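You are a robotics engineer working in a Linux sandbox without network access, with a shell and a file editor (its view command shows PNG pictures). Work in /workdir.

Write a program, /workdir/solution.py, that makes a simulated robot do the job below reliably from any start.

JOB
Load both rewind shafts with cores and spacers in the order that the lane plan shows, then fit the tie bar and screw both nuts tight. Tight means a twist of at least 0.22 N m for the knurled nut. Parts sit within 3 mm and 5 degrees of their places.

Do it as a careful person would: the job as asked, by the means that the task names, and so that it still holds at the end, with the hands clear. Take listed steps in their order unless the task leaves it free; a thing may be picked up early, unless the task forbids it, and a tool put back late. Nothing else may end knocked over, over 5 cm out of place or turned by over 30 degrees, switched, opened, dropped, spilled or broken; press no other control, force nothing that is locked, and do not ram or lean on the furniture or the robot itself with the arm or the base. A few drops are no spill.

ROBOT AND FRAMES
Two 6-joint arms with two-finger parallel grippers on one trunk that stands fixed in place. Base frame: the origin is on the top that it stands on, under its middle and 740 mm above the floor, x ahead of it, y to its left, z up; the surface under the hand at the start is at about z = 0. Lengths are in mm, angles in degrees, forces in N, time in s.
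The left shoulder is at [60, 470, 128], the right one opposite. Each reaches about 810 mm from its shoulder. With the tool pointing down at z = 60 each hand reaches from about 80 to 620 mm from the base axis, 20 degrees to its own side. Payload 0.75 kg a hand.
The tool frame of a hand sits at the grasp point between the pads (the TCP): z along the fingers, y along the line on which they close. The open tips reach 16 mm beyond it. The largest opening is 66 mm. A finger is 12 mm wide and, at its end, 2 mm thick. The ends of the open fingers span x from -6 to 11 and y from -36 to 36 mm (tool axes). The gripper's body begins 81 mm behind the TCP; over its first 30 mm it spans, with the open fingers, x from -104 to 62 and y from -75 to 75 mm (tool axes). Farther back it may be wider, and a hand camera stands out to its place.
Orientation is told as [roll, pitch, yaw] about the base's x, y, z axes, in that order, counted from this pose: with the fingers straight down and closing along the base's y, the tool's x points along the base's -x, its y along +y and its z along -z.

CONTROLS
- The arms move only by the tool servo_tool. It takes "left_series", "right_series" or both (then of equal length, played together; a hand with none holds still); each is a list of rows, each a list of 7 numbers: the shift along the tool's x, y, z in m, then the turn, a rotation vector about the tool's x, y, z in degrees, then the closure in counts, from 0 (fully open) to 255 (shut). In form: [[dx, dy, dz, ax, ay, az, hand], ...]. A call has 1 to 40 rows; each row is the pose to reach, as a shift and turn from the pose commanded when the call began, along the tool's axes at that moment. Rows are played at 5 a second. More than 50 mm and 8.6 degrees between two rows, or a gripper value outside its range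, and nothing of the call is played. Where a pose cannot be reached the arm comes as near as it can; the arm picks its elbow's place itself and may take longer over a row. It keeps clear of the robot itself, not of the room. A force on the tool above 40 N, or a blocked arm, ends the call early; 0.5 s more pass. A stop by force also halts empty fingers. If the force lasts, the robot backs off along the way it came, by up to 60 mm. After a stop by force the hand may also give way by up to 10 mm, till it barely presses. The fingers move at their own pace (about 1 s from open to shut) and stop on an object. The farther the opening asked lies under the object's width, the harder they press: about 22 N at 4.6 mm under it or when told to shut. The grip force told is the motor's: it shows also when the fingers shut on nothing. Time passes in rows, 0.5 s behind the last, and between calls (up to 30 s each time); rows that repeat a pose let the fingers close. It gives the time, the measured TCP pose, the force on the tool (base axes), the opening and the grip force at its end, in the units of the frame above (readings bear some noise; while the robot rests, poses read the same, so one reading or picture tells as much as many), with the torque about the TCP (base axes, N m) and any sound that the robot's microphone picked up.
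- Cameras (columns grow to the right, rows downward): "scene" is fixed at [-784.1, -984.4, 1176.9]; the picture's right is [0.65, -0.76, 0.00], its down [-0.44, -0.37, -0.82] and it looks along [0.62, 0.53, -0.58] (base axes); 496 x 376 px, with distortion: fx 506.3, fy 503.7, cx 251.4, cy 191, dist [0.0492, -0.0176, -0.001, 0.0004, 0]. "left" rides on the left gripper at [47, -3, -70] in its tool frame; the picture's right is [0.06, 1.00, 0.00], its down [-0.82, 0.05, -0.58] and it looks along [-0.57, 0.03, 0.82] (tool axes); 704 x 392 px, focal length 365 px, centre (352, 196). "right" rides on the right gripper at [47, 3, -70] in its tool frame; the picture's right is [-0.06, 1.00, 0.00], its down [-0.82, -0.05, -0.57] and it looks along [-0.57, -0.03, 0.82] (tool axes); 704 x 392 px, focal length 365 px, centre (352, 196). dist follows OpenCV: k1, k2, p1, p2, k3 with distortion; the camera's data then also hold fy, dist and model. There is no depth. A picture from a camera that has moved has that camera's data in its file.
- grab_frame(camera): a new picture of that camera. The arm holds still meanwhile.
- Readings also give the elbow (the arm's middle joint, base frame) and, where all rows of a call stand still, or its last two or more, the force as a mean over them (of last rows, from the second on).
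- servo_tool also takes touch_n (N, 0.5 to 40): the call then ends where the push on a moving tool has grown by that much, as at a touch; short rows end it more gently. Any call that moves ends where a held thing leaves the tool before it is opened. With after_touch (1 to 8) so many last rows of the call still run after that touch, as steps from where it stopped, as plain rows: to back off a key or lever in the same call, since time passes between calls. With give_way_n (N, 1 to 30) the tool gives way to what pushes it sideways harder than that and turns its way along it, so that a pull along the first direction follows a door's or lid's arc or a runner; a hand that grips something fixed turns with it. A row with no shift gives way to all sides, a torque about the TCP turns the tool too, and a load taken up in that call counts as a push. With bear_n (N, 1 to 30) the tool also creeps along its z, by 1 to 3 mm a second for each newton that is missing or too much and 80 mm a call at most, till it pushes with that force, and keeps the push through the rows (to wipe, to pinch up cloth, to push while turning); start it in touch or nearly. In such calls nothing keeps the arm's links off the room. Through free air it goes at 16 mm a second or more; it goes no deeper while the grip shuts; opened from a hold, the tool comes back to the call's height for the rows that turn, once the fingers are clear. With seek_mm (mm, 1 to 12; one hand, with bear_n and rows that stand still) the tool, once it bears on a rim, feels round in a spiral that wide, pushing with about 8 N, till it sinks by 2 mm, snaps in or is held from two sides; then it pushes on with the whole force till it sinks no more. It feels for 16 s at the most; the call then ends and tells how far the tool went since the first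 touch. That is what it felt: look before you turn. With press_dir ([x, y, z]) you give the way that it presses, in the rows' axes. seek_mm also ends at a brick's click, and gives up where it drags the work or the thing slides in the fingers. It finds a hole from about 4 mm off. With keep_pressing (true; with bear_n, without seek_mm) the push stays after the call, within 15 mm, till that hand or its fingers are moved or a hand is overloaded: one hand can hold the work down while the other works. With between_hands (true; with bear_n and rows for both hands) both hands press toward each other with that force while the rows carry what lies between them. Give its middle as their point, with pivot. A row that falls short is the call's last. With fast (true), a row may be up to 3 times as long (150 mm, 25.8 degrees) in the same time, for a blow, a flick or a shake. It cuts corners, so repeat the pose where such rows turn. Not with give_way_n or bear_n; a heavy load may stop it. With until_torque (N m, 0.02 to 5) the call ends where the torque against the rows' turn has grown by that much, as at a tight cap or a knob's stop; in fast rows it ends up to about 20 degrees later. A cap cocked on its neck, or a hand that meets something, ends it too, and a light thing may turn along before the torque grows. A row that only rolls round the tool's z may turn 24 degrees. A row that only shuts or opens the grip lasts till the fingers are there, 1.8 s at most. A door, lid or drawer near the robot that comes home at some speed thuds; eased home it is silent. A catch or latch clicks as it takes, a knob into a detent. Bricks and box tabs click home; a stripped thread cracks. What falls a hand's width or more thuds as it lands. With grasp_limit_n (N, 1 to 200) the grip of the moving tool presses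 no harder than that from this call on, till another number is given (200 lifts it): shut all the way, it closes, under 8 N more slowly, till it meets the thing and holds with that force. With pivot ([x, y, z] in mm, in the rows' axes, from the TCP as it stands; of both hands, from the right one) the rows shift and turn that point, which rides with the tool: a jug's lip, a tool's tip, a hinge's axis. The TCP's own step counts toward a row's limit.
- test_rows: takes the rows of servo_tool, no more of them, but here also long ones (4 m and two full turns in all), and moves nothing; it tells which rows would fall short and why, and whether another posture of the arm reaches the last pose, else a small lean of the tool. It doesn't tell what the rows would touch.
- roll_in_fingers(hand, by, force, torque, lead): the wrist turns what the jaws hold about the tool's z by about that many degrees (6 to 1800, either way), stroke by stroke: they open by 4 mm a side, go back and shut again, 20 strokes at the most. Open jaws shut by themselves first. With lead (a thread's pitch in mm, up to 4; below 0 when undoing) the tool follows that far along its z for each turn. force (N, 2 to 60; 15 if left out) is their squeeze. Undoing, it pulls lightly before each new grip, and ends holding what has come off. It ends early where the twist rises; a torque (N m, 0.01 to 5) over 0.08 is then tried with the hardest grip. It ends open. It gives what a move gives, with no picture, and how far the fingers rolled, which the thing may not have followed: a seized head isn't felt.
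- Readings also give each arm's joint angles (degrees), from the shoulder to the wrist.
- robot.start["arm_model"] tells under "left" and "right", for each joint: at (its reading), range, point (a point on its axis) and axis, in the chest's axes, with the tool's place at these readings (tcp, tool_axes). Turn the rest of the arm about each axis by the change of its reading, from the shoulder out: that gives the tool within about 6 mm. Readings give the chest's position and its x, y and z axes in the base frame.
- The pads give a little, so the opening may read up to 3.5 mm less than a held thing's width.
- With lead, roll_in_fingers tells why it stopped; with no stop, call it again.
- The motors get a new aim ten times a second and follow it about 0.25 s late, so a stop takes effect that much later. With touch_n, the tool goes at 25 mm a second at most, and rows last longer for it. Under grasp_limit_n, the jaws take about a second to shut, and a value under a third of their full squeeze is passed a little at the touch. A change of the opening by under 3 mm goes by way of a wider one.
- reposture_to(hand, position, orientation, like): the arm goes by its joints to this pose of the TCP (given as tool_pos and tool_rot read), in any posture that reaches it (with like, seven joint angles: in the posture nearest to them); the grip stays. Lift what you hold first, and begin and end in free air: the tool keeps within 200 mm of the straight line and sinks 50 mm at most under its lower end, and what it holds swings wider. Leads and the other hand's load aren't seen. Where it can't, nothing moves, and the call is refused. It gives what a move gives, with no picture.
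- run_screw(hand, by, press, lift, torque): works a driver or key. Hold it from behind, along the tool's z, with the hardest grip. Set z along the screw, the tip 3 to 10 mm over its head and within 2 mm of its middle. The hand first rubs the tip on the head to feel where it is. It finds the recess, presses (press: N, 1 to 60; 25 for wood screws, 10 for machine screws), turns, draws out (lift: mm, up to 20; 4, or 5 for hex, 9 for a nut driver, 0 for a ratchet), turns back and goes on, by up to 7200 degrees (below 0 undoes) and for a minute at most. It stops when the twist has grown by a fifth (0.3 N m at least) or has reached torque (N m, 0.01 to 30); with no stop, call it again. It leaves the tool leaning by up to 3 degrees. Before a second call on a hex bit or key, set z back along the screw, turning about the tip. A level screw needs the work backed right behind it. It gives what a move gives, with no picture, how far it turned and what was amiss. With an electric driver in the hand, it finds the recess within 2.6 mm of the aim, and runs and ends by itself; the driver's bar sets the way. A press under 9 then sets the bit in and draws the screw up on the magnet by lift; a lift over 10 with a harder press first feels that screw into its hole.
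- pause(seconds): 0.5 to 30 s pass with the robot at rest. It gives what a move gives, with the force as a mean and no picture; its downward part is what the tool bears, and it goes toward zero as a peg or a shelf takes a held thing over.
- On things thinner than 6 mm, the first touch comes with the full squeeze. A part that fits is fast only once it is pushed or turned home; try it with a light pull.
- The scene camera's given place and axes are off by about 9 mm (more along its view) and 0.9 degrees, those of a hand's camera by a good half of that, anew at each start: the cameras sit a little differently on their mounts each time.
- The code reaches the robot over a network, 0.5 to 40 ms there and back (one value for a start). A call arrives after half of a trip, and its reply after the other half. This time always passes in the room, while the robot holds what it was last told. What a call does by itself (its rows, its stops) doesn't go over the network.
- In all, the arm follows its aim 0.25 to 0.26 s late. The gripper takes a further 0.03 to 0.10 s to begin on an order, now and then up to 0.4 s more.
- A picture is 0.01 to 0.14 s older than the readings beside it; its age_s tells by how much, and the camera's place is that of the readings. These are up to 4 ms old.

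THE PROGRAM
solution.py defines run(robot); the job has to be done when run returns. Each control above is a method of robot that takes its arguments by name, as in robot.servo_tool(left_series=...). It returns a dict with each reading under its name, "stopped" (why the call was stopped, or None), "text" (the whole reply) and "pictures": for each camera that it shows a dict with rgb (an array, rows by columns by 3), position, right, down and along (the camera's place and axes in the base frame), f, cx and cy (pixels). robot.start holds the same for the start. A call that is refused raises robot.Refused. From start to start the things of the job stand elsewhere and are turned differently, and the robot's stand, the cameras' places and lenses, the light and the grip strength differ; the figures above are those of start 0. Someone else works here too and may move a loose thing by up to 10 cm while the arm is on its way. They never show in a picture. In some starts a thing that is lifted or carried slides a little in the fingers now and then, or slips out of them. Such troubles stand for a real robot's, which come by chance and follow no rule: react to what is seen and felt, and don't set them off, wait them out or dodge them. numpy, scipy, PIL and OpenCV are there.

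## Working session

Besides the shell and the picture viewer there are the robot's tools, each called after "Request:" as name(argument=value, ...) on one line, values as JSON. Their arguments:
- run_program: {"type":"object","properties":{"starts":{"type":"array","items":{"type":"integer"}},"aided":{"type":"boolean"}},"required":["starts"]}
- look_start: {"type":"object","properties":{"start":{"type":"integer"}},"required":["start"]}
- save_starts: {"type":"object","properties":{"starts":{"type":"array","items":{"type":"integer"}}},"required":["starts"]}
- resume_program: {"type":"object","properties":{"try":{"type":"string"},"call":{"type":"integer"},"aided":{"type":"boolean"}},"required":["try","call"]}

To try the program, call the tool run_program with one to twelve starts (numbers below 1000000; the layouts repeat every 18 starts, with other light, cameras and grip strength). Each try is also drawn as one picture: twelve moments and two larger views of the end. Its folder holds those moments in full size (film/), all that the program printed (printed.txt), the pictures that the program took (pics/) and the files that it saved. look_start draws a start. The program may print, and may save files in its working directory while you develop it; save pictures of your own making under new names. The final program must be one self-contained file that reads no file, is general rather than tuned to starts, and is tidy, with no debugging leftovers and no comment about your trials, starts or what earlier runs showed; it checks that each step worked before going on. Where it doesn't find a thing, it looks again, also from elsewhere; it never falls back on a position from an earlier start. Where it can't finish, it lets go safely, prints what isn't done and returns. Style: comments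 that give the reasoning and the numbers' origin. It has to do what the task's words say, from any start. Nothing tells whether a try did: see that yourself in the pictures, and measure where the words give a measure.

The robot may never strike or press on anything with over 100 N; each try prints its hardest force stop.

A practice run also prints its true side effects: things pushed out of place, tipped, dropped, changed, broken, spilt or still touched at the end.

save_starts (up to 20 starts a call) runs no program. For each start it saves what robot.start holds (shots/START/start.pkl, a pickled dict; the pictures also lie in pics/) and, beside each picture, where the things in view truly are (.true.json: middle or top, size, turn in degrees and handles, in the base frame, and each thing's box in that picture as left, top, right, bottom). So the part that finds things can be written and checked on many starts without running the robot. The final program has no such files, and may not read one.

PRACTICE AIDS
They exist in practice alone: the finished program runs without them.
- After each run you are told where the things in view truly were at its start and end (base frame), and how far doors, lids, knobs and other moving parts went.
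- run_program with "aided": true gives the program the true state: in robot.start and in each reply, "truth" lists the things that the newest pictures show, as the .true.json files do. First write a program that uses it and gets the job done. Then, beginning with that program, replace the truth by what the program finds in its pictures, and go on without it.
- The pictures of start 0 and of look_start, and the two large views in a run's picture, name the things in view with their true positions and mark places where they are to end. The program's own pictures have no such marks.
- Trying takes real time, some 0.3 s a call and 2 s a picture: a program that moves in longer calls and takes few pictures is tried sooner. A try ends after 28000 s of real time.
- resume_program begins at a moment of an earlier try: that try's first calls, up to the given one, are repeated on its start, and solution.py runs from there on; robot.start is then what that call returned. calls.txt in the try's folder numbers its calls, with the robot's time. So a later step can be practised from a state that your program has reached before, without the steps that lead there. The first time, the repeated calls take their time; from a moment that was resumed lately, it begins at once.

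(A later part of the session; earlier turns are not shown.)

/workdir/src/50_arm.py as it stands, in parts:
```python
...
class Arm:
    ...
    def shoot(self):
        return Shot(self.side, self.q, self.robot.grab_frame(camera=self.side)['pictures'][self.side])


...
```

```bash
cd /workdir && for s in 2 13; do echo == $s; sed -n '/STEP tie bar/,$p' runs/017_start$s/out.txt | grep -v settle | cut -c1-200 | head -90; done
```

```text
== 2
[267 473s] STEP tie bar
[267 473s] plan tie bar 8.01 [493.41  94.5 ] left -76.66 16 269.89
[275 490s] gripped 33.6 22.6 [ 4.09  1.55 12.82]
[276 493s] STOPPED ['stopped in row 9 (left hand): the held thing left the tool; the commanded pose is now the measured one']
[276 493s] SLIPPED tie bar 0.0 [490.34  88.32 181.04]
[278 495s] bar [ 15.21  -1.84  -2.61 -11.52   1.91] 0.08
[280 498s] plan tie bar 9.94 [491.44  95.67] left 283.44 16 269.89
[287 510s] gripped 33.6 22.4 [ 3.96 -0.25 12.65]
[289 514s] bar [ 0.16 -0.    0.08 -0.82  0.05] 0.81
[293 518s] bar [ 0.92  0.03  0.35  0.97 -0.08] 0.9
[296 522s] bar [-0.14 -0.   -0.01 -0.54  0.  ] 0.9
[297 525s] lowered 137.5 [-0.15  0.13  7.76] 33.6 [([364.0, -19.0, 151.0], 0)]
[297 525s] BAR AGAIN
[298 527s] lowered 165.5 [-0.36  0.14 -0.24] 33.6 [([364.0, -19.0, 171.0], 0)]
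[299 527s] bar [0.11 0.   0.07 1.07 0.04] 0.9
[301 529s] bar [-0.05 -0.01  0.01 -0.01  0.01] 0.91
[302 531s] lowered 137.5 [-0.58 -0.02  2.31] 33.6 [([364.0, -19.0, 145.0], 0)]
[303 531s] bar [-0.03 -0.    0.03  0.01  0.  ] 0.88
[304 534s] lowered 125.0 [-0.72 -0.31  1.72] 33.6 [([363.0, -19.0, 132.0], 1)]
[306 536s] bar [ 0.46 -0.67  0.34  0.35 -0.03] 0.75
[306 536s] STEP nut A
[306 536s] plan nut 2.1 [302.   189.75] left -45 0 -60
[314 550s] gripped 34.0 22.6 [-0.19 -0.22 11.04]
[316 554s] held nut [-0.19 -0.   11.04 -0.15] [ 0.22  0.07 10.57  1.37] 251 0.38
[319 557s] held nut [ 0.22  0.07 10.57  1.37] [ 0.37  0.09 10.38  1.32] 136 0.42
[320 560s] lowered 140.5 [-0.11  0.5   4.58] 34.0 [([364.0, 38.0, 153.0], 0)]
[322 564s] lowered 153.5 [-0.43  0.65 -9.05] 34.0 [([364.0, 38.0, 152.0], 0)]
[323 566s] lowered 144.5 [-0.49  0.72 -0.05] 34.0 [([364.0, 38.0, 152.0], 0)]
[326 574s] gripped 35.0 6.4 [ 0.01 -0.33 11.82]
[327 578s] stroke 143.21 0.06 [([364.0, 38.0, 151.0], 0), ([531.0, -78.0, 9.0], 0)]
[333 591s] gripped 35.0 6.0 [-0.21 -0.42 12.38]
[334 596s] stroke 141.93 0.09 [([364.0, 38.0, 150.0], 0), ([531.0, -78.0, 9.0], 0)]
[338 606s] gripped 35.0 6.7 [ 0.31 -0.28 11.14]
[339 610s] stroke 140.64 0.03 [([364.0, 38.0, 148.0], 0), ([531.0, -78.0, 9.0], 0)]
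[343 620s] gripped 35.0 6.5 [-0.37 -0.16 10.32]
[344 624s] stroke 139.36 0.04 [([364.0, 38.0, 147.0], 0), ([531.0, -78.0, 9.0], 0)]
[348 634s] gripped 34.6 6.8 [-1.75 -0.31 10.9 ]
[349 638s] stroke 138.08 0.06 [([364.0, 38.0, 146.0], 0), ([531.0, -78.0, 9.0], 0)]
[353 648s] gripped 35.0 6.9 [-0.13 -0.53 11.79]
[354 653s] stroke 136.79 0.05 [([364.0, 38.0, 145.0], 0), ([531.0, -78.0, 9.0], 0)]
[358 663s] gripped 35.2 6.8 [ 0.9  -0.18 13.59]
[359 667s] STOPPED ['stopped in row 10 (left hand): the torque grew by the amount asked; the commanded pose is now the measured one']
[359 667s] stroke 135.87 -0.06 [([364.0, 38.0, 144.0], 0), ([531.0, -78.0, 9.0], 0)]
[368 682s] gripped 34.2 23.2 [-0.3  -0.26 10.94]
[385 697s] TIGHT [0.   0.14 0.19 0.21 0.15 0.17 0.17 0.22 0.18 0.23 0.24 0.35 0.31 0.32 0.35 0.31 0.4  0.42] 79.28 -0.1
[386 700s] STEP nut B
[386 700s] plan nut 12.6 [532.13 -80.08] right 30 16 None
[403 730s] gripped 34.6 22.9 [-2.52  0.09 10.43]
[404 730s] put down [230. -75.   0.] 60
[407 737s] held nut [-2.52  0.   10.43 15.15] [-3.15 -0.21  9.25 15.63] 249 0.33
[409 739s] held nut [-3.15 -0.21  9.25 15.63] [-3.36 -0.17  9.64 15.2 ] 236 0.25
[410 741s] lowered 0.0 [-0.44  0.08  2.55] 34.6 [([231.0, -72.0, 11.0], 14)]
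[413 747s] plan nut 2.19 [230.09 -75.61] right 60 0 45
[420 758s] gripped 34.4 23.3 [-0.81 -1.39 10.58]
[422 762s] held nut [-0.81 -0.   10.58  0.07] [-0.22 -0.06  9.87  1.22] 168 0.29
[424 764s] held nut [-0.22 -0.06  9.87  1.22] [ 16.77   1.98  -6.33 -24.61] 120 0.87
[426 767s] NO LINE UP [51.02 30.92 58.68  2.5  89.95  6.82]
[427 767s] put down [230. -75.   0.] 75
[430 772s] held nut [ 16.77   1.98  -6.33 -24.61] [ 22.59   2.46 -10.67 -23.75] 126 0.56
[432 776s] NO LINE UP [66.16 27.81 94.07  2.49 57.63 -8.08]
[433 778s] lowered 0.0 [ 1.29  1.78 17.14] 33.8 []
[436 784s] plan nut 2.19 [239.24 -55.67] right 60 0 45
[444 798s] gripped 35.0 22.9 [-0.19 -0.1  11.05]
[446 801s] held nut [-0.19 -0.   11.05  0.08] [ 0.24  0.   10.33  1.68] 178 0.34
[448 803s] held nut [ 0.24  0.   10.33  1.68] [  9.05   1.28   2.82 -28.2 ] 139 0.44
[459 816s] held nut [  9.05   1.28   2.82 -28.2 ] [ 17.02   1.62  -3.34 -26.41] 115 0.82
[469 830s] NO LINE UP [51.06 30.92 58.14  2.5  90.5   6.87]
[470 830s] put down [230. -75.   0.] 75
[471 832s] STOPPED ['stopped in row 5 (right hand): the held thing left the tool; the commanded pose is now the measured one']
[471 832s] SLIPPED nut 0.0 [347.49 -72.8  180.04]
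[528 924s] Traceback (most recent call last):
  File "solution.py", line 1416, in run
    steps[0][1]()
    ~~~~~~~~~~~^^
  File "solution.py", line 1319, in screw_nut
    self.install(NUT, goal, ALL_ROUND, partial(self.start_nut, collar))
    ~~~~~~~~~~~~^^^^^^^^^^^^^^^^^^^^^^^^^^^^^^^^^^^^^^^^^^^^^^^^^^^^^^^
  File "solution.py", line 1116, in install
    raise Trouble(f'no {kind.name} is to be seen')
<run_path>.Trouble: no nut is to be seen

[529 926s] real 1038.56 cpu 55.81
== 13
[265 474s] STEP tie bar
[265 474s] plan tie bar 0.74 [135.43  59.35] left -117.93 0 270.8
[273 491s] gripped 33.5 32.5 [ 4.61 -0.62 13.24]
[275 495s] bar [ 0.14 -0.02  0.24 -0.14  0.27] 0.96
[281 502s] bar [ 0.02 -0.02  0.08  0.07  0.02] 0.96
[282 505s] lowered 137.5 [0.26 0.32 1.37] 33.5 [([314.0, 30.0, 144.0], 0)]
[283 505s] bar [-0.34  0.01 -0.07 -0.19 -0.03] 0.87
[284 508s] lowered 125.0 [ 0.11 -0.24 -0.64] 33.5 [([315.0, 29.0, 130.0], 0)]
[286 510s] bar [ 0.41  0.16  0.76  0.32 -0.23] 0.81
[286 510s] STEP nut A
[286 510s] plan nut 10.22 [ 357.23 -142.66] right 60 0 None
[294 528s] gripped 34.3 32.8 [-0.63 -0.58  9.5 ]
[295 528s] put down [180. 100.   0.] 150
[298 535s] held nut [-0.63 -0.    9.5   0.11] [-0.46 -0.1   8.42  1.82] 268 0.33
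[300 538s] held nut [-0.46 -0.1   8.42  1.82] [-0.08 -0.11  8.17  0.55] 165 0.26
[301 538s] held nut [-0.08 -0.11  8.17  0.55] [-0.08 -0.1   8.16  0.58] 163 0.23
[302 539s] lowered 0.0 [0.47 0.4  1.65] 34.3 [([182.0, 97.0, 9.0], 0)]
[305 546s] plan nut 2.33 [180.09 101.19] left -75 0 -60
[317 569s] gripped 34.3 33.7 [ 0.89  0.03 12.61]
[319 572s] held nut [ 0.89  0.   12.61 -0.6 ] [ 0.66  0.05 11.76  1.74] 268 0.42
[322 576s] held nut [ 0.66  0.05 11.76  1.74] [ 0.74  0.06 11.76  1.27] 198 0.37
[323 579s] lowered 140.5 [-0.1   0.41  4.26] 34.3 [([314.0, 88.0, 153.0], 0)]
[325 584s] lowered 153.5 [-0.68  0.81 -7.81] 34.3 [([314.0, 88.0, 152.0], 0)]
[326 587s] lowered 144.5 [-0.64  0.73  0.81] 34.3 [([314.0, 88.0, 152.0], 0)]
[329 596s] gripped 34.3 6.6 [-0.94 -0.31 11.43]
[330 600s] stroke 143.21 0.01 [([99.0, 338.0, 9.0], 0), ([314.0, 88.0, 151.0], 0)]
[335 611s] gripped 35.1 6.7 [ 0.11 -0.45 11.79]
[336 616s] stroke 141.93 0.02 [([99.0, 338.0, 9.0], 0), ([314.0, 88.0, 150.0], 0)]
[339 624s] gripped 35.5 8.5 [-0.17 -0.17 12.81]
[340 627s] stroke 140.64 0.07 [([99.0, 338.0, 9.0], 0), ([314.0, 88.0, 148.0], 0)]
[343 635s] gripped 35.5 8.4 [-1.26 -0.42 13.07]
[344 639s] stroke 139.36 0.03 [([99.0, 338.0, 9.0], 0), ([314.0, 88.0, 147.0], 0)]
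[348 649s] gripped 34.7 7.6 [-0.41 -0.06 13.73]
[349 654s] stroke 138.07 0.01 [([99.0, 338.0, 9.0], 0), ([314.0, 88.0, 146.0], 0)]
[353 664s] gripped 34.7 5.1 [-0.41 -0.33 12.52]
[354 668s] stroke 136.79 0.06 [([99.0, 338.0, 9.0], 0), ([314.0, 88.0, 145.0], 0)]
[358 678s] gripped 35.5 4.6 [-0.58 -0.22 11.11]
[359 682s] STOPPED ['stopped in row 8 (left hand): the torque grew by the amount asked; the commanded pose is now the measured one']
[359 682s] stroke 136.11 -0.15 [([99.0, 338.0, 9.0], 0), ([314.0, 88.0, 144.0], 0)]
[362 688s] gripped 34.7 33.1 [ 0.11 -0.28  9.65]
[380 703s] TIGHT [0.   0.14 0.17 0.18 0.21 0.15 0.22 0.29 0.26 0.28 0.3  0.3  0.33 0.33 0.32 0.34 0.34 0.34 0.38] 64.62 0.0
[381 705s] STEP nut B
[381 705s] plan nut 14.21 [ 95.86 342.58] left -75 -16 None
[390 721s] gripped 34.7 32.6 [ 1.39  0.32 12.41]
[391 721s] put down [180. -25.   0.] -135
[394 728s] held nut [  1.39   0.    12.41 -16.34] [  0.88  -0.03  11.29 -19.3 ] 298 0.5
[396 730s] held nut [  0.88  -0.03  11.29 -19.3 ] [  1.07  -0.03  11.08 -18.42] 176 0.44
[397 733s] lowered 0.0 [ 1.11 -0.81  3.36] 34.7 [([183.0, -29.0, 11.0], 16)]
[400 739s] plan nut 2.84 [181.77 -25.66] right 75 0 60
[408 757s] gripped 34.7 32.2 [-0.37  0.06 10.26]
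[410 760s] held nut [-0.37  0.   10.26 -0.2 ] [-0.56 -0.05  9.67  1.51] 200 0.48
[420 774s] NO LINE UP [60.35 33.57 51.49 -1.42 96.22  2.4 ]
[421 774s] put down [180. -25.   0.] 90
[424 779s] held nut [-0.56 -0.05  9.67  1.51] [-0.59 -0.02  9.72  1.49] 257 0.34
[426 781s] held nut [-0.59 -0.02  9.72  1.49] [-0.51 -0.02  9.67  1.09] 249 0.43
[427 783s] lowered 0.0 [ 0.07 -0.52  0.6 ] 34.7 [([180.0, -30.0, 9.0], 1)]
[430 789s] plan nut 2.83 [180.07 -25.15] right 75 0 60
[437 801s] gripped 33.9 32.8 [-0.96  0.48  9.66]
[439 804s] held nut [-0.96  0.    9.66 -0.42] [-1.05  0.05  9.38  0.85] 185 0.4
[446 812s] held nut [-1.05  0.05  9.38  0.85] [-0.61  0.16  8.9   0.48] 138 0.2
[447 815s] lowered 140.5 [-0.83 -0.14  5.32] 33.9 [([314.0, -28.0, 153.0], 0)]
[449 820s] lowered 153.5 [-0.79 -0.84 -7.92] 33.9 [([314.0, -28.0, 152.0], 0)]
[450 821s] lowered 144.5 [-0.86 -0.83  1.09] 33.9 [([314.0, -28.0, 152.0], 0)]
[454 831s] gripped 34.7 7.8 [-1.24 -0.17 11.75]
[455 836s] stroke 143.21 0.02 [([314.0, -28.0, 151.0], 0), ([314.0, 88.0, 144.0], 0)]
[459 846s] gripped 35.1 8.6 [ 1.44 -0.16 12.43]
[460 850s] stroke 141.93 0.06 [([314.0, -28.0, 150.0], 0), ([314.0, 88.0, 144.0], 0)]
[464 859s] gripped 35.5 8.6 [ 0.18 -0.05 11.97]
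[465 864s] stroke 140.64 0.08 [([314.0, -28.0, 148.0], 0), ([314.0, 88.0, 144.0], 0)]
[469 874s] gripped 35.1 7.6 [-1.97  0.34 12.33]
[470 878s] stroke 139.35 0.05 [([314.0, -28.0, 147.0], 0), ([314.0, 88.0, 144.0], 0)]
[474 888s] gripped 34.3 6.8 [-0.15 -0.24 12.28]
[475 892s] stroke 138.07 0.01 [([314.0, -28.0, 146.0], 0), ([314.0, 88.0, 144.0], 0)]
[479 902s] gripped 35.1 7.4 [ 0.67 -0.09 12.89]
[480 906s] stroke 136.78 0.02 [([314.0, -28.0, 145.0], 0), ([314.0, 88.0, 144.0], 0)]
[484 916s] gripped 35.5 8.5 [ 1.65  0.07 13.1 ]
[485 919s] STOPPED ['stopped in row 8 (right hand): the torque grew by the amount asked; the commanded pose is now the measured one']
[485 919s] stroke 136.1 -0.1 [([314.0, -28.0, 144.0], 0), ([314.0, 88.0, 144.0], 0)]
[488 926s] gripped 33.9 32.9 [ 0.31  0.02 12.81]
[500 938s] TIGHT [0.   0.1  0.13 0.15 0.2  0.19 0.21 0.14 0.15 0.2  0.22 0.65 0.61] 72.66 0.4
[501 940s] STEP last check of nut A
[508 958s] gripped 34.7 34.0 [-0.52 -0.14 13.57]
[514 963s] TIGHT [0.   0.29 0.31 0.28 0.29 0.34 0.36] 14.69 0.0
[516 969s] real 1034.7 cpu 45.12
```

```bash
cd /workdir && grep -h -E "gripped" runs/017_*/out.txt | awk '$4>43 && $4<48 {printf "%s/%s ", $4,$5}'; echo; grep -E "TIPPED|lowered (101|95)\.0|NO LINE" runs/017_*/out.txt | cut -c1-170 | head -30; tail -50 runs/017_start15/out.txt | cut -c1-200 | head -36
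```

```text
45.2/5.2 46.2/6.4 45.9/6.5 46.2/6.5 46.2/6.6 45.6/6.2 46.4/4.3 44.5/8.1 45.6/8.1 45.2/8.0 46.4/4.2 46.4/3.9 45.9/8.2 46.2/8.3 45.0/7.8 45.4/6.1 45.6/6.1 46.2/5.6 46.2/5.5 45.1/6.0 46.2/5.9 44.8/7.1 46.2/5.7 45.8/6.4 46.3/4.2 44.7/6.2 44.7/6.4 46.3/5.3 46.1/7.2 45.2/5.0 
runs/017_start12/out.txt:[358 622s] NO LINE UP [51.75 39.87 48.6  -0.08 90.93  5.06]
runs/017_start12/out.txt:[364 631s] NO LINE UP [66.44 29.02 92.49 -0.03 57.81 34.64]
runs/017_start12/out.txt:[502 850s] NO LINE UP [53.05 38.06 47.32 -0.07 94.03  6.37]
runs/017_start12/out.txt:[508 859s] NO LINE UP [ 69.18  31.9   86.89  -0.01  60.54 -22.62]
runs/017_start12/out.txt:[544 914s] NO LINE UP [53.26 33.37 53.29 -0.07 92.74  6.58]
runs/017_start12/out.txt:[550 923s] NO LINE UP [68.41 33.   86.6  -0.01 59.73 -8.4 ]
runs/017_start12/out.txt:[630 1049s] NO LINE UP [52.45 36.63 51.15 -0.07 91.62  5.76]
runs/017_start12/out.txt:[688 1132s] NO LINE UP [53.3  33.05 52.27 -0.06 94.08  6.62]
runs/017_start12/out.txt:[717 1176s] NO LINE UP [53.29 33.11 54.96 -0.06 91.35  6.61]
runs/017_start12/out.txt:[750 1227s] NO LINE UP [53.27 33.34 54.61 -0.06 91.48  6.59]
runs/017_start12/out.txt:[756 1239s] NO LINE UP [ 69.04  28.51  91.82   0.03  59.03 -67.78]
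runs/017_start12/out.txt:[777 1274s] NO LINE UP [53.18 34.16 52.48 -0.05 92.79  6.49]
runs/017_start12/out.txt:[914 1505s] NO LINE UP [ 69.32  31.56  89.94   0.05  57.87 -22.52]
runs/017_start12/out.txt:[1017 1663s] NO LINE UP [53.39 33.26 56.25 -0.04 89.93  6.7 ]
runs/017_start13/out.txt:[222 400s] lowered 101.0 [ 0.5  -0.32  3.11] 45.2 [([314.0, -28.0, 118.0], 1)]
runs/017_start13/out.txt:[420 774s] NO LINE UP [60.35 33.57 51.49 -1.42 96.22  2.4 ]
runs/017_start15/out.txt:[71 122s] TIPPED 6.92
runs/017_start16/out.txt:[295 528s] NO LINE UP [  57.89   55.02   11.15   -3.82  113.89 -137.92]
runs/017_start16/out.txt:[316 565s] NO LINE UP [ 57.8   51.92  17.56  -3.82 110.58 146.98]
runs/017_start16/out.txt:[337 603s] NO LINE UP [ 57.84  54.05  13.22  -3.8  112.79 147.03]
runs/017_start16/out.txt:[367 652s] NO LINE UP [ 57.77  53.76  13.39  -3.79 112.89 146.96]
runs/017_start16/out.txt:[389 690s] NO LINE UP [ 57.84  54.98  11.15  -3.79 113.93 147.04]
runs/017_start16/out.txt:[413 731s] NO LINE UP [ 57.75  52.19  16.63  -3.79 111.22 146.94]
runs/017_start16/out.txt:[434 769s] NO LINE UP [ 57.86  55.13  11.14  -3.77 113.77 147.07]
runs/017_start16/out.txt:[457 810s] NO LINE UP [ 57.74  52.69  15.55  -3.78 111.81 146.94]
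runs/017_start2/out.txt:[81 141s] lowered 101.0 [ 0.28 -0.05  6.54] 46.2 [([364.0, 38.0, 114.0], 1)]
runs/017_start2/out.txt:[125 218s] lowered 101.0 [ 0.12 -0.44  4.71] 50.8 [([364.0, 38.0, 115.0], 1)]
runs/017_start2/out.txt:[238 428s] lowered 101.0 [-0.01 -0.33  3.97] 46.2 [([364.0, 38.0, 115.0], 0)]
runs/017_start2/out.txt:[426 767s] NO LINE UP [51.02 30.92 58.68  2.5  89.95  6.82]
runs/017_start2/out.txt:[432 776s] NO LINE UP [66.16 27.81 94.07  2.49 57.63 -8.08]
[114 197s]   settle 2 [ 0.34  0.49 -2.36 -0.14  0.05 -0.  ] [-0.1   0.32  0.18  0.11 -0.24  0.14] 33.0
[115 197s] held spacer 22 mm [ 4.73 -0.12 15.39 -5.48] [ 4.75 -0.11 15.38 -5.32] 328 0.67
[116 200s] lowered 107.0 [-0.29 -0.26  1.26] 49.1 [([314.0, -12.0, 117.0], 2)]
[117 200s] held spacer 22 mm [ 4.75 -0.11 15.38 -5.32] [ 4.75 -0.11 15.4  -5.45] 330 0.7
[117 200s] tipped -0.13
[118 204s] lowered 51.5 [-0.13 -0.49  1.04] 49.1 [([314.0, -12.0, 61.0], 2)]
[121 208s] SEATED ....#################################............................................................................
[121 208s] STEP core 22 mm on shaft B
[121 208s] plan core 22 mm 3.62 [ 237.35 -349.06] right 45 0 60
[125 216s]   settle 0 [-4.56 -5.8  10.78  0.17 -0.22 -0.13] [-0.04  0.41 -0.12 -0.14 -0.12 -0.02] 144.0
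[126 218s]   settle 1 [-0.51  0.12 -0.27  0.07  0.07  0.1 ] [-0.03  0.4  -0.07 -0.06 -0.15 -0.11] 144.0
[126 218s]   settle 0 [-0.51  0.12 23.73  0.07  0.07  0.1 ] [-0.03  0.4  -0.07 -0.06 -0.15 -0.11] 144.0
[127 219s]   settle 1 [ 0.13  1.04  0.68  0.17 -0.13  0.15] [ 0.06  0.32 -0.1  -0.01 -0.16 -0.15] 146.0
[128 221s]   settle 2 [-0.43 -0.42  0.   -0.1   0.02 -0.25] [ 0.08  0.37 -0.13 -0.07 -0.04  0.06] 146.0
[129 224s] gripped 45.9 8.2 [ 2.74  0.84 11.81]
[131 228s] held core 22 mm [ 2.74  0.   11.81 -0.19] [ 2.97 -0.08 11.02 -1.01] 421 0.26
[131 228s]   settle 0 [ 0.57  0.88 55.92  0.74 -0.23 -0.32] [ 0.03  0.38 -0.14  0.02  0.12  0.2 ] 75.0
[132 230s]   settle 1 [ 0.79 -0.86  0.16  0.11 -0.28  0.29] [-0.01  0.24  0.05 -0.08 -0.08  0.01] 84.0
[133 232s]   settle 2 [-0.74  0.12 -0.97  0.33  0.05  0.19] [-0.03  0.26  0.15  0.06 -0.15 -0.15] 85.0
[134 233s]   settle 3 [-1.31 -0.46 -0.96  0.08  0.21 -0.12] [-0.03  0.29  0.22  0.2  -0.06 -0.11] 84.0
[135 234s]   settle 4 [ 0.62  0.03  0.56  0.06 -0.37  0.1 ] [ 0.01  0.29  0.17  0.04 -0.05 -0.1 ] 84.0
[136 236s]   settle 5 [ 0.12  0.09 -0.05  0.22 -0.12 -0.01] [-0.01  0.29  0.19  0.06 -0.11 -0.11] 84.0
[137 236s] held core 22 mm [ 2.97 -0.08 11.02 -1.01] [ 2.93 -0.07 11.01 -0.76] 402 0.27
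[138 238s] lowered 107.0 [0.58 0.5  1.84] 45.6 [([314.0, -128.0, 119.0], 0)]
[139 238s] held core 22 mm [ 2.93 -0.07 11.01 -0.76] [ 2.94 -0.04 10.99 -0.71] 359 0.3
[139 238s] tipped 0.05
[140 241s] lowered 51.5 [0.55 1.05 2.14] 45.6 [([314.0, -128.0, 64.0], 0)]
[143 246s] SEATED .###############################.................................................................................
[143 246s] STEP core 15 mm on shaft A
[143 246s] plan core 15 mm 5.24 [321.12 283.09] left -15 8 -60
[148 255s] NOT THERE [('tie bar', array([ 201.59, -119.58])), ('tie bar', array([ 200.77, -117.01]))]
[150 259s] plan core 15 mm 3.7 [ 434.42 -153.59] right 45 0 60
[155 270s] plan core 15 mm 3.72 [ 434.07 -153.77] right 45 0 60
[159 277s] plan core 15 mm 3.75 [ 433.75 -153.87] right 45 0 60
[163 284s] plan core 15 mm 3.76 [ 433.53 -153.91] right 45 0 60
[167 291s] plan core 15 mm 3.76 [ 433.38 -153.96] right 45 0 60
```

```bash
cd /workdir && ls runs/017_start2/pics | tail -52 | tr '\n' ' '; for s in 3 12 16; do echo == $s; sed -n '/STEP nut A/,$p' runs/017_start$s/out.txt | grep -v -E "settle|stroke" | cut -c1-170 | head -44; done
```

```text
529_right.json 529_right.png 531_right.json 531_right.png 534_left.json 534_left.png 536_left.json 536_left.png 538_left.json 538_left.png 540_left.json 540_left.png 543_left.json 543_left.png 545_left.json 545_left.png 547_left.json 547_left.png 549_left.json 549_left.png 551_left.json 551_left.png 553_left.json 553_left.png 555_left.json 555_left.png 557_left.json 557_left.png 560_right.json 560_right.png 562_right.json 562_right.png 564_right.json 564_right.png 566_right.json 566_right.png 568_right.json 568_right.png 570_right.json 570_right.png 573_right.json 573_right.png 575_right.json 575_right.png 577_right.json 577_right.png 579_right.json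 579_right.png 581_right.json 581_right.png 583_right.json 583_right.png == 3
[326 583s] STEP nut A
[326 583s] plan nut 2.31 [303.44 286.12] left -30 0 -60
[334 601s] gripped 34.4 29.3 [ 0.09 -0.06 11.55]
[336 605s] held nut [ 0.09 -0.   11.55 -0.17] [ 0.51  0.08 10.63  1.56] 286 0.5
[345 616s] held nut [ 0.51  0.08 10.63  1.56] [ 0.61  0.1  10.61  0.94] 203 0.36
[346 619s] lowered 140.5 [-1.08  1.04  4.62] 34.2 [([364.0, 38.0, 153.0], 0)]
[348 623s] lowered 153.5 [ 0.01  0.16 -8.61] 34.2 [([364.0, 38.0, 152.0], 0)]
[349 625s] lowered 144.5 [0.02 0.12 0.29] 34.2 [([364.0, 38.0, 152.0], 0)]
[354 636s] gripped 34.4 6.9 [-0.36 -0.63 11.68]
[366 659s] gripped 35.3 7.7 [ 0.44 -0.22 13.67]
[371 672s] gripped 35.6 8.4 [ 0.02 -0.43 11.1 ]
[376 685s] gripped 34.7 6.8 [-1.26  0.06 13.99]
[382 700s] gripped 34.9 6.0 [-0.4  -0.59 13.91]
[386 712s] gripped 35.1 7.6 [-0.03 -0.53 14.  ]
[392 727s] gripped 34.9 7.6 [-1.32 -0.74 14.27]
[393 731s] STOPPED ['stopped in row 9 (left hand): the torque grew by the amount asked; the commanded pose is now the measured one']
[400 743s] gripped 34.7 29.2 [ 1.03 -0.5  13.13]
[410 751s] TIGHT [0.   0.25 0.25 0.22 0.27 0.34 0.26 0.33 0.33 0.34 0.37] 30.7 -0.8
[411 753s] STEP nut B
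[411 753s] plan nut 14.93 [469.21  58.48] left -15 8 None
[419 768s] gripped 34.9 29.2 [-0.56 -0.08 11.25]
[420 768s] put down [230. -75.   0.] -60
[423 775s] held nut [-0.56 -0.   11.25  7.84] [-0.56  0.02 10.24  8.74] 346 0.49
[425 777s] held nut [-0.56  0.02 10.24  8.74] [-0.6  -0.01 10.4   8.23] 309 0.48
[426 778s] lowered 0.0 [-0.12 -0.42  1.45] 34.9 [([226.0, -77.0, 10.0], 8)]
[429 784s] plan nut 2.26 [230.79 -76.17] right 60 0 45
[439 805s] gripped 34.9 29.1 [ 0.09  0.3  11.15]
[441 808s] held nut [ 0.09  0.   11.15 -0.15] [-0.15 -0.07 10.43  0.62] 168 0.32
[446 814s] held nut [-0.15 -0.07 10.43  0.62] [ 17.26   0.57  -9.04 -45.64] 114 0.69
[448 817s] NO LINE UP [50.23 31.19 59.05  3.53 91.12  6.87]
[449 817s] put down [230. -75.   0.] 120
[454 828s] NO LINE UP [ 66.39  25.67  97.68   3.52  57.89 -52.12]
[455 831s] lowered 0.0 [ 4.08  0.29 18.58] 34.7 []
[458 837s] plan nut 2.26 [232.92 -67.88] right 60 0 45
[474 861s] gripped 34.7 28.8 [-0.51 -0.23 12.23]
[476 864s] held nut [-0.51 -0.   12.23  0.36] [-0.13 -0.08 11.84  1.04] 164 0.39
[479 867s] held nut [-0.13 -0.08 11.84  1.04] [ 17.49   0.58  -8.31 -44.86] 111 0.68
[481 871s] NO LINE UP [50.22 31.27 58.74  3.54 91.35  6.86]
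[482 871s] put down [230. -75.   0.] 120
[485 877s] held nut [ 17.49   0.58  -8.31 -44.86] [ 19.42   0.04  -7.6  -81.99] 127 0.43
[487 882s] STOPPED ['stops so far: 1, the hardest at 44 N', 'stopped in row 6 (right hand): the force on the tool passed its limit at 44 N (the readings are from after th
[487 882s] NO LINE UP [ 66.34  26.01  98.16   3.53  57.07 -52.17]
[488 884s] STOPPED ['stops so far: 2, the hardest at 46 N', 'stopped in row 8 (right hand): the force on the tool passed its limit at 46 N (the readings are from after th
[488 884s] lowered 0.0 [ 5.4   2.23 24.13] 33.9 []
== 12
[308 542s] STEP nut A
[308 542s] plan nut 0.67 [287.38  22.28] right 105 0 45
[324 567s] gripped 35.0 25.9 [-1.55 -0.74  9.32]
[326 571s] held nut [-1.55 -0.    9.32 -0.66] [-0.8  -0.04  8.41  0.84] 221 0.4
[330 576s] held nut [-0.8  -0.04  8.41  0.84] [ 13.01   1.43  -4.42 -26.83] 145 0.94
[342 592s] lowered 140.5 [-0.02  0.44  6.52] 33.7 []
[343 593s] STOPPED ['stopped in row 3 (right hand): the torque grew by the amount asked; the commanded pose is now the measured one']
[343 593s] NUT AGAIN
[345 599s] lowered 157.5 [ 0.58  1.06 -5.41] 33.0 []
[352 608s] lowered 140.5 [-0.14  0.27  7.26] 33.0 []
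[353 611s] STOPPED ['stopped in row 7 (right hand): the torque grew by the amount asked; the commanded pose is now the measured one']
[353 611s] NUT AGAIN
[355 616s] lowered 157.5 [ 0.78  0.78 -5.5 ] 32.3 []
[356 616s] held nut [ 13.01   1.43  -4.42 -26.83] [ 23.87  11.2  -33.34  36.3 ] 131 0.7
[358 622s] NO LINE UP [51.75 39.87 48.6  -0.08 90.93  5.06]
[359 622s] put down [230. -50.   0.] 30
[362 628s] held nut [ 23.87  11.2  -33.34  36.3 ] [  5.36  10.96 -12.26  32.47] 103 0.6
[364 631s] NO LINE UP [66.44 29.02 92.49 -0.03 57.81 34.64]
[365 633s] STOPPED ['stops so far: 1, the hardest at 45 N', 'stopped in row 8 (right hand): the force on the tool passed its limit at 45 N (the readings are from after th
[365 633s] lowered 0.0 [ 1.3   6.05 21.07] 32.0 []
[368 639s] plan nut 0.97 [ 477.64 -382.54] right 45 0 45
[377 656s] gripped 35.0 26.2 [-1.14 -0.86 11.24]
[379 660s] held nut [-1.14 -0.   11.24 -0.18] [-0.59 -0.06 10.64  1.5 ] 221 0.41
[383 665s] held nut [-0.59 -0.06 10.64  1.5 ] [ 12.59   1.33  -2.04 -26.53] 134 0.83
[395 681s] lowered 140.5 [-0.38  0.35 12.36] 34.7 []
[396 683s] STOPPED ['stops so far: 1, the hardest at 45 N', 'stopped in row 7 (right hand): the torque grew by the amount asked; the commanded pose is now the measured on
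[396 683s] NUT AGAIN
[398 689s] lowered 157.5 [12.15  0.49 -6.17] 32.6 []
[399 689s] held nut [ 12.59   1.33  -2.04 -26.53] [-8.78 -0.42  4.47  0.73] 202 0.32
[400 693s] SLIPPED nut 28.6 [356.93 -66.26 151.3 ]
[407 704s] plan nut 1.09 [229.29 -45.04] right 60 0 45
[417 719s] gripped 35.0 26.1 [ 0.42 -0.62 12.02]
[419 722s] held nut [ 0.42 -0.   12.02 -0.08] [ 0.69 -0.05 11.38  1.3 ] 193 0.39
[423 727s] held nut [ 0.69 -0.05 11.38  1.3 ] [ 13.86   1.39  -1.87 -25.53] 129 0.83
[435 744s] lowered 140.5 [-0.49  0.45 11.95] 34.3 []
[436 746s] STOPPED ['stops so far: 1, the hardest at 45 N', 'stopped in row 6 (right hand): the torque grew by the amount asked; the commanded pose is now the measured on
[436 746s] NUT AGAIN
[437 749s] STOPPED ['stops so far: 2, the hardest at 52 N', 'stopped in row 9 (right hand): the force on the tool passed its limit at 52 N (the readings are from after th
[438 752s] lowered 157.5 [11.19  3.04 -5.56] 34.3 []
[439 752s] held nut [ 13.86   1.39  -1.87 -25.53] [ 9.13  0.85 -1.93 34.97] 145 0.66
[446 761s] held nut [ 9.13  0.85 -1.93 34.97] [13.15  1.39 -5.28 29.94] 145 1.04
[457 775s] held nut [13.15  1.39 -5.28 29.94] [ 16.18   1.76 -10.36  30.93] 148 0.42
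[469 791s] lowered 140.5 [-0.64 -0.37 12.3 ] 34.0 []
[470 792s] STOPPED ['stops so far: 2, the hardest at 52 N', 'stopped in row 3 (right hand): the torque grew by the amount asked; the commanded pose is now the measured on
== 16
[281 501s] STEP nut A
[281 501s] plan nut 6.3 [ 303.93 -384.09] right 15 0 -165
[292 520s] gripped 34.8 32.8 [ 0.07 -0.13 12.22]
[295 528s] held nut [ 0.07 -0.   12.22 -0.24] [-0.15 -0.07 11.29  1.5 ] 241 0.44
[295 528s] NO LINE UP [  57.89   55.02   11.15   -3.82  113.89 -137.92]
[296 528s] put down [230.   0.   0.] 75
[299 535s] held nut [-0.15 -0.07 11.29  1.5 ] [-0.22 -0.07 11.3   1.82] 294 0.43
[301 537s] held nut [-0.22 -0.07 11.3   1.82] [-0.28 -0.04 11.54  0.65] 278 0.4
[302 539s] lowered 0.0 [0.17 0.54 0.51] 34.8 [([232.0, -2.0, 9.0], 0)]
[305 544s] plan nut 8.05 [230.14   1.03] right 75 0 -90
[313 557s] gripped 34.8 33.2 [ 0.93  1.02 10.56]
[316 565s] held nut [ 0.93  0.   10.56 -0.09] [ 1.   -0.04  9.91  1.71] 234 0.45
[316 565s] NO LINE UP [ 57.8   51.92  17.56  -3.82 110.58 146.98]
[317 565s] put down [230.   0.   0.] 75
[321 574s] held nut [ 1.   -0.04  9.91  1.71] [ 0.93 -0.03  9.92  1.98] 293 0.44
[323 576s] held nut [ 0.93 -0.03  9.92  1.98] [ 0.87  0.   10.09  1.22] 285 0.43
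[324 578s] lowered 0.0 [-0.16  0.17  0.68] 34.8 [([231.0, -2.0, 9.0], 0)]
[327 583s] plan nut 8.05 [229.54   0.84] right 75 0 -90
[334 595s] gripped 34.8 32.9 [-0.02  0.18 10.96]
[337 603s] held nut [-0.02  0.   10.96 -0.02] [ 0.3  -0.06 10.44  0.98] 237 0.49
[337 603s] NO LINE UP [ 57.84  54.05  13.22  -3.8  112.79 147.03]
[338 603s] put down [230.   0.   0.] 75
[342 612s] held nut [ 0.3  -0.06 10.44  0.98] [ 0.14 -0.05 10.44  1.91] 292 0.43
[344 614s] held nut [ 0.14 -0.05 10.44  1.91] [ 0.06 -0.02 10.73  0.67] 282 0.42
[345 614s] held nut [ 0.06 -0.02 10.73  0.67] [ 0.04 -0.02 10.76  0.57] 280 0.41
[346 616s] lowered 0.0 [ 0.15 -0.78  0.23] 34.8 [([232.0, -4.0, 9.0], 0)]
[349 621s] plan nut 8.05 [230.25  -0.38] right 75 0 -90
[364 644s] gripped 34.8 32.6 [ 1.15 -0.34 13.06]
[367 652s] held nut [ 1.15 -0.   13.06  0.89] [ 1.1 -0.1 12.3  2.1] 223 0.54
[367 652s] NO LINE UP [ 57.77  53.76  13.39  -3.79 112.89 146.96]
[368 652s] put down [230.   0.   0.] 75
[372 661s] held nut [ 1.1 -0.1 12.3  2.1] [ 1.04 -0.07 12.19  2.92] 296 0.44
[374 663s] held nut [ 1.04 -0.07 12.19  2.92] [ 0.93 -0.03 12.53  1.52] 281 0.44
[375 663s] held nut [ 0.93 -0.03 12.53  1.52] [ 0.94 -0.02 12.52  1.48] 280 0.42
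[376 664s] lowered 0.0 [-0.4  -0.27  0.44] 34.8 [([231.0, -3.0, 9.0], 1)]
[379 670s] plan nut 8.05 [229.5    0.25] right 75 0 -90
[386 682s] gripped 34.8 32.3 [-0.04 -0.27 12.19]
[389 690s] held nut [-0.04 -0.   12.19 -0.12] [ 0.03 -0.07 11.55  1.62] 223 0.48
[389 690s] NO LINE UP [ 57.84  54.98  11.15  -3.79 113.93 147.04]
[390 690s] put down [230.   0.   0.] 75
[394 699s] held nut [ 0.03 -0.07 11.55  1.62] [-0.04 -0.06 11.52  2.  ] 295 0.42
[396 701s] held nut [-0.04 -0.06 11.52  2.  ] [-0.13 -0.03 11.82  0.76] 282 0.41
[397 701s] held nut [-0.13 -0.03 11.82  0.76] [-0.13 -0.02 11.82  0.7 ] 282 0.4
[398 703s] lowered 0.0 [ 1.42 -0.44  0.57] 34.8 [([233.0, -3.0, 9.0], 1)]
```

```bash
cd /workdir && cat > dev/show.py <<'EOF'
#!/usr/bin/env python3
"""show.py cols scale run:call,call ... -> pics/out.png"""
import sys, pickle, cv2, numpy as np
cols, sc = int(sys.argv[1]), float(sys.argv[2]); ims=[]
for a in sys.argv[3:]:
    run, calls = a.split(':'); L=pickle.load(open(f'/workdir/runs/{run}/log.pkl','rb'))
    for c in calls.split(','):
        for cam,p in L[int(c)][2]['pictures'].items():
            im=cv2.resize(p['rgb'][...,::-1],None,fx=sc,fy=sc,interpolation=cv2.INTER_CUBIC if sc>1 else cv2.INTER_AREA).copy()
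            cv2.putText(im,f'{run}:{c} {cam}',(3,12),0,0.45,(0,255,255),1); ims.append(im)
h=max(i.shape[0] for i in ims); w=max(i.shape[1] for i in ims)
ims=[np.pad(i,((0,h-i.shape[0]+2),(0,w-i.shape[1]+2),(0,0))) for i in ims]
while len(ims)%cols: ims.append(np.zeros_like(ims[0]))
cv2.imwrite('/workdir/pics/out.png',np.vstack([np.hstack(ims[i:i+cols]) for i in range(0,len(ims),cols)]))
EOF
python3 dev/show.py 2 0.9 017_start2:316,319,422,424 017_start12:326,330; for s in 2 3 12 13 15 16; do grep -c "SLIPPED" runs/017_start$s/out.txt; done; sed -n '/^\[410 /,/^\[420 /p' runs/017_start13/out.txt
```

```text
2
0
3
0
0
0
[410 760s] held nut [-0.37  0.   10.26 -0.2 ] [-0.56 -0.05  9.67  1.51] 200 0.48
[410 760s]   settle 0 [ 2.91  3.92 35.46 -0.11 -0.02  0.04] [-0.05  0.43 -0.37 -0.08  0.36  0.13] 38.0
[411 762s]   settle 1 [ 0.64 -0.8  -1.1  -0.23 -0.01 -0.09] [-0.08  0.48 -0.33 -0.15  0.38  0.14] 52.0
[412 763s]   settle 2 [-0.72  0.69  2.33  0.11 -0.22  0.01] [ 0.02  0.38 -0.42 -0.23  0.41  0.23] 51.0
[413 765s]   settle 3 [-0.71 -0.75 -1.36  0.18  0.09 -0.01] [-0.    0.16  0.11 -0.13  0.08  0.22] 53.0
[414 766s]   settle 4 [ 0.86  0.49  1.47  0.59 -0.41  0.19] [-0.02  0.13 -0.01 -0.17  0.04  0.08] 52.0
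[415 767s]   settle 5 [-1.13  0.16 -1.16  0.25 -0.19  0.19] [ 0.06  0.14  0.09 -0.2   0.01  0.05] 53.0
[416 769s]   settle 6 [-1.38 -0.4   0.55  0.35 -0.02 -0.01] [ 0.09  0.06  0.16 -0.1   0.09  0.09] 52.0
[417 770s]   settle 7 [ 0.43 -0.67 -0.45  0.42 -0.29 -0.12] [ 0.05  0.03  0.25 -0.13  0.06  0.13] 53.0
[418 772s]   settle 8 [ 1.19  0.02  2.18  0.68 -0.46  0.19] [ 0.    0.03 -0.02 -0.17  0.2  -0.04] 52.0
[419 773s]   settle 9 [-1.22  0.04 -1.04  0.47 -0.2  -0.12] [ 0.06 -0.01  0.16 -0.14  0.11  0.1 ] 53.0
[420 774s] NO LINE UP [60.35 33.57 51.49 -1.42 96.22  2.4 ]
```

View /workdir/pics/out.png

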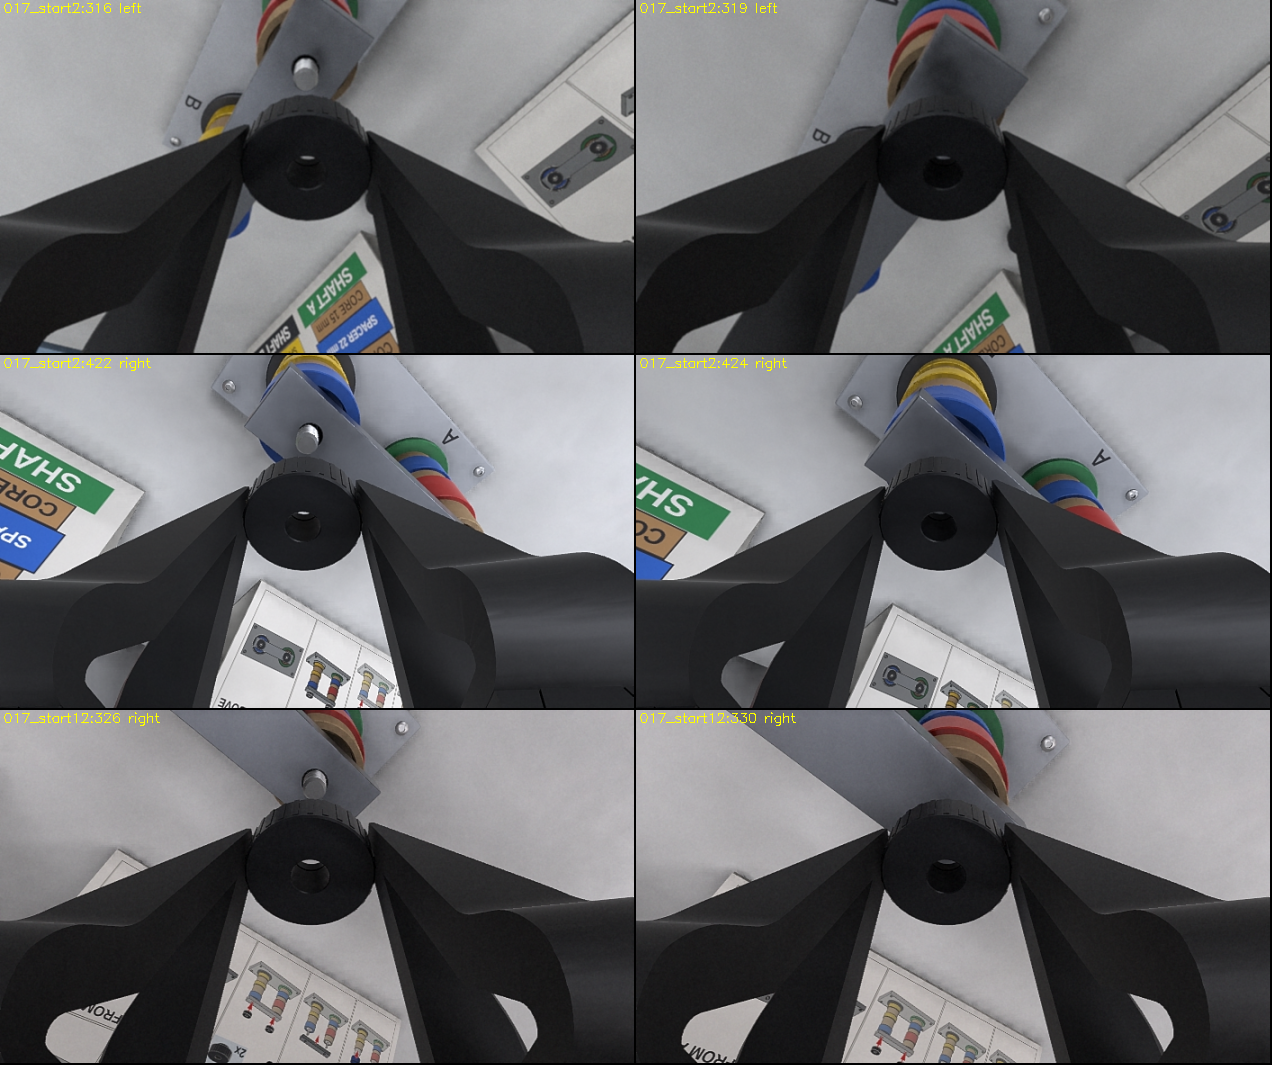

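```bash
cd /workdir && cat > dev/slides.py <<'EOF'
import sys,re,glob,numpy as np
np.set_printoptions(precision=1,suppress=True)
for f in sys.argv[1:]:
    prev=''
    for l in open(f):
        if 'settle' in l: continue
        if '] held' in l:
            b,a=[np.array(x.split(),float) for x in re.findall(r'\[([^\]]*)\]',l)[1:3]]
            d=a-b
            if (abs(d[0])>1.3 or abs(d[2])>2 or abs(d[3])>3) and abs(d[0])<5 and abs(b[0])<8: print(f[5:-8],l.split('[')[1],d,l.split()[-2:],prev.split()[2])
        if '] bar [' in l:
            d=np.array(re.findall(r'\[([^\]]*)\]',l)[1].split(),float)
            if abs(d).max()>1.5: print(f[5:-8],l.strip(),prev.split()[2])
        prev=l
EOF
python3 dev/slides.py runs/017_*/out.txt; sed -n '/STEP core 15 mm on shaft A/,$p' runs/017_start15/out.txt | grep -v settle | tail -22 | cut -c1-150; head -1 runs/017_start15/out.txt; python3 dev/show.py 2 0.9 017_start15:148,150,155,115
```

```text
017_start12 67 116s] held core 15 mm  [ 0.  -0.  -0.  -4.9] ['335', '0.35'] lowered
017_start12 139 248s] held core 15 mm  [ 0.   0.  -0.2  3.5] ['290', '0.32'] lowered
017_start12 654 1085s] held nut  [0.2 0.2 7.1 1.5] ['194', '0.58'] gripped
017_start12 659 1091s] held nut  [  0.2   0.6  -0.3 -38.3] ['164', '0.7'] held
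017_start12 667 1105s] held nut  [-1.5 -0.4  1.5 -0.1] ['153', '0.93'] lowered
017_start12 670 1110s] held nut  [ 3.7  0.3 -4.6 -0. ] ['146', '0.51'] held
017_start12 725 1190s] held nut  [ 0.4  0.1 -0.3  5.1] ['225', '0.83'] held
017_start15 71 122s] held core 15 mm  [-0.1 -0.  -0.1  6.9] ['331', '0.3'] lowered
017_start15 112 193s] held spacer 22 mm  [ 0.9 -0.1  3.  -5.4] ['331', '0.71'] gripped
017_start16 181 330s] held spacer 30 mm  [-1.6 -0.2  0.8 -5. ] ['453', '1.07'] gripped
017_start16 185 337s] held spacer 30 mm  [ 0.6  0.1 -1.7 -4.3] ['466', '0.32'] lowered
017_start2 [278 495s] bar [ 15.21  -1.84  -2.61 -11.52   1.91] 0.08 SLIPPED
017_start3 179 320s] held core 15 mm  [ 2.   0.  -0.6 -0.5] ['330', '0.34'] gripped
017_start3 563 994s] held nut  [-3.6 -0.5 -1.6 -2.2] ['152', '0.98'] lowered
017_start3 623 1085s] held nut  [ 1.7  0.1 -1.9 -9.8] ['126', '0.39'] held
017_start3 630 1093s] held nut  [ 0.9 -0.3 -0.3  5.6] ['127', '0.44'] held
017_start3 667 1146s] held nut  [ 1.5 -0.1 -0.7  8.9] ['114', '0.29'] held
[143 246s] STEP core 15 mm on shaft A
[143 246s] plan core 15 mm 5.24 [321.12 283.09] left -15 8 -60
[148 255s] NOT THERE [('tie bar', array([ 201.59, -119.58])), ('tie bar', array([ 200.77, -117.01]))]
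[150 259s] plan core 15 mm 3.7 [ 434.42 -153.59] right 45 0 60
[155 270s] plan core 15 mm 3.72 [ 434.07 -153.77] right 45 0 60
[159 277s] plan core 15 mm 3.75 [ 433.75 -153.87] right 45 0 60
[163 284s] plan core 15 mm 3.76 [ 433.53 -153.91] right 45 0 60
[167 291s] plan core 15 mm 3.76 [ 433.38 -153.96] right 45 0 60
[171 298s] plan core 15 mm 3.76 [ 433.26 -154.01] right 45 0 60
[175 305s] plan core 15 mm 3.77 [ 433.15 -154.04] right 45 0 60
[179 312s] Traceback (most recent call last):
  File "solution.py", line 1416, in run
    steps[0][1]()
    ~~~~~~~~~~~^^
  File "solution.py", line 1228, in load_ring
    self.install(kind, goal, ALL_ROUND, partial(self.slide_on, collar, lowest))
    ~~~~~~~~~~~~^^^^^^^^^^^^^^^^^^^^^^^^^^^^^^^^^^^^^^^^^^^^^^^^^^^^^^^^^^^^^^^
  File "solution.py", line 1126, in install
    raise Trouble(f'the {kind.name} does not go on')
<run_path>.Trouble: the core 15 mm does not go on

[180 318s] real 384.9 cpu 37.5
[51 77s] [('core 15 mm', [321.4, 283.4], 8), ('core 22 mm', [285.4, 105.2], 8), ('core 15 mm', [165.0, 124.2], 8), ('spacer 22 mm', [147.2, 249.4], 6), ('nut', [250.9, 225.3], 11), ('core 22 mm', [237.4, -350.2], 7), ('spacer 15 mm', [161.8, -225.2], 11), ('spacer 15 mm', [284.2, -488.8], 4), ('collar B', [324.3, -130.8], 6), ('nut', [318.4, -326.0], 6), ('core 30 mm', [435.0, -154.1], 10), ('collar A', [324.9, -14.0], 10), ('tie bar', [137.0, -20.6], 2), ('spacer 30 mm', [433.7, -318.0], 8), ('spacer 22 mm', [457.4, -440.6], 7), ('tie bar', [200.4, -118.7], 6), ('tie bar', [317.9, -328.6], 2)]
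```

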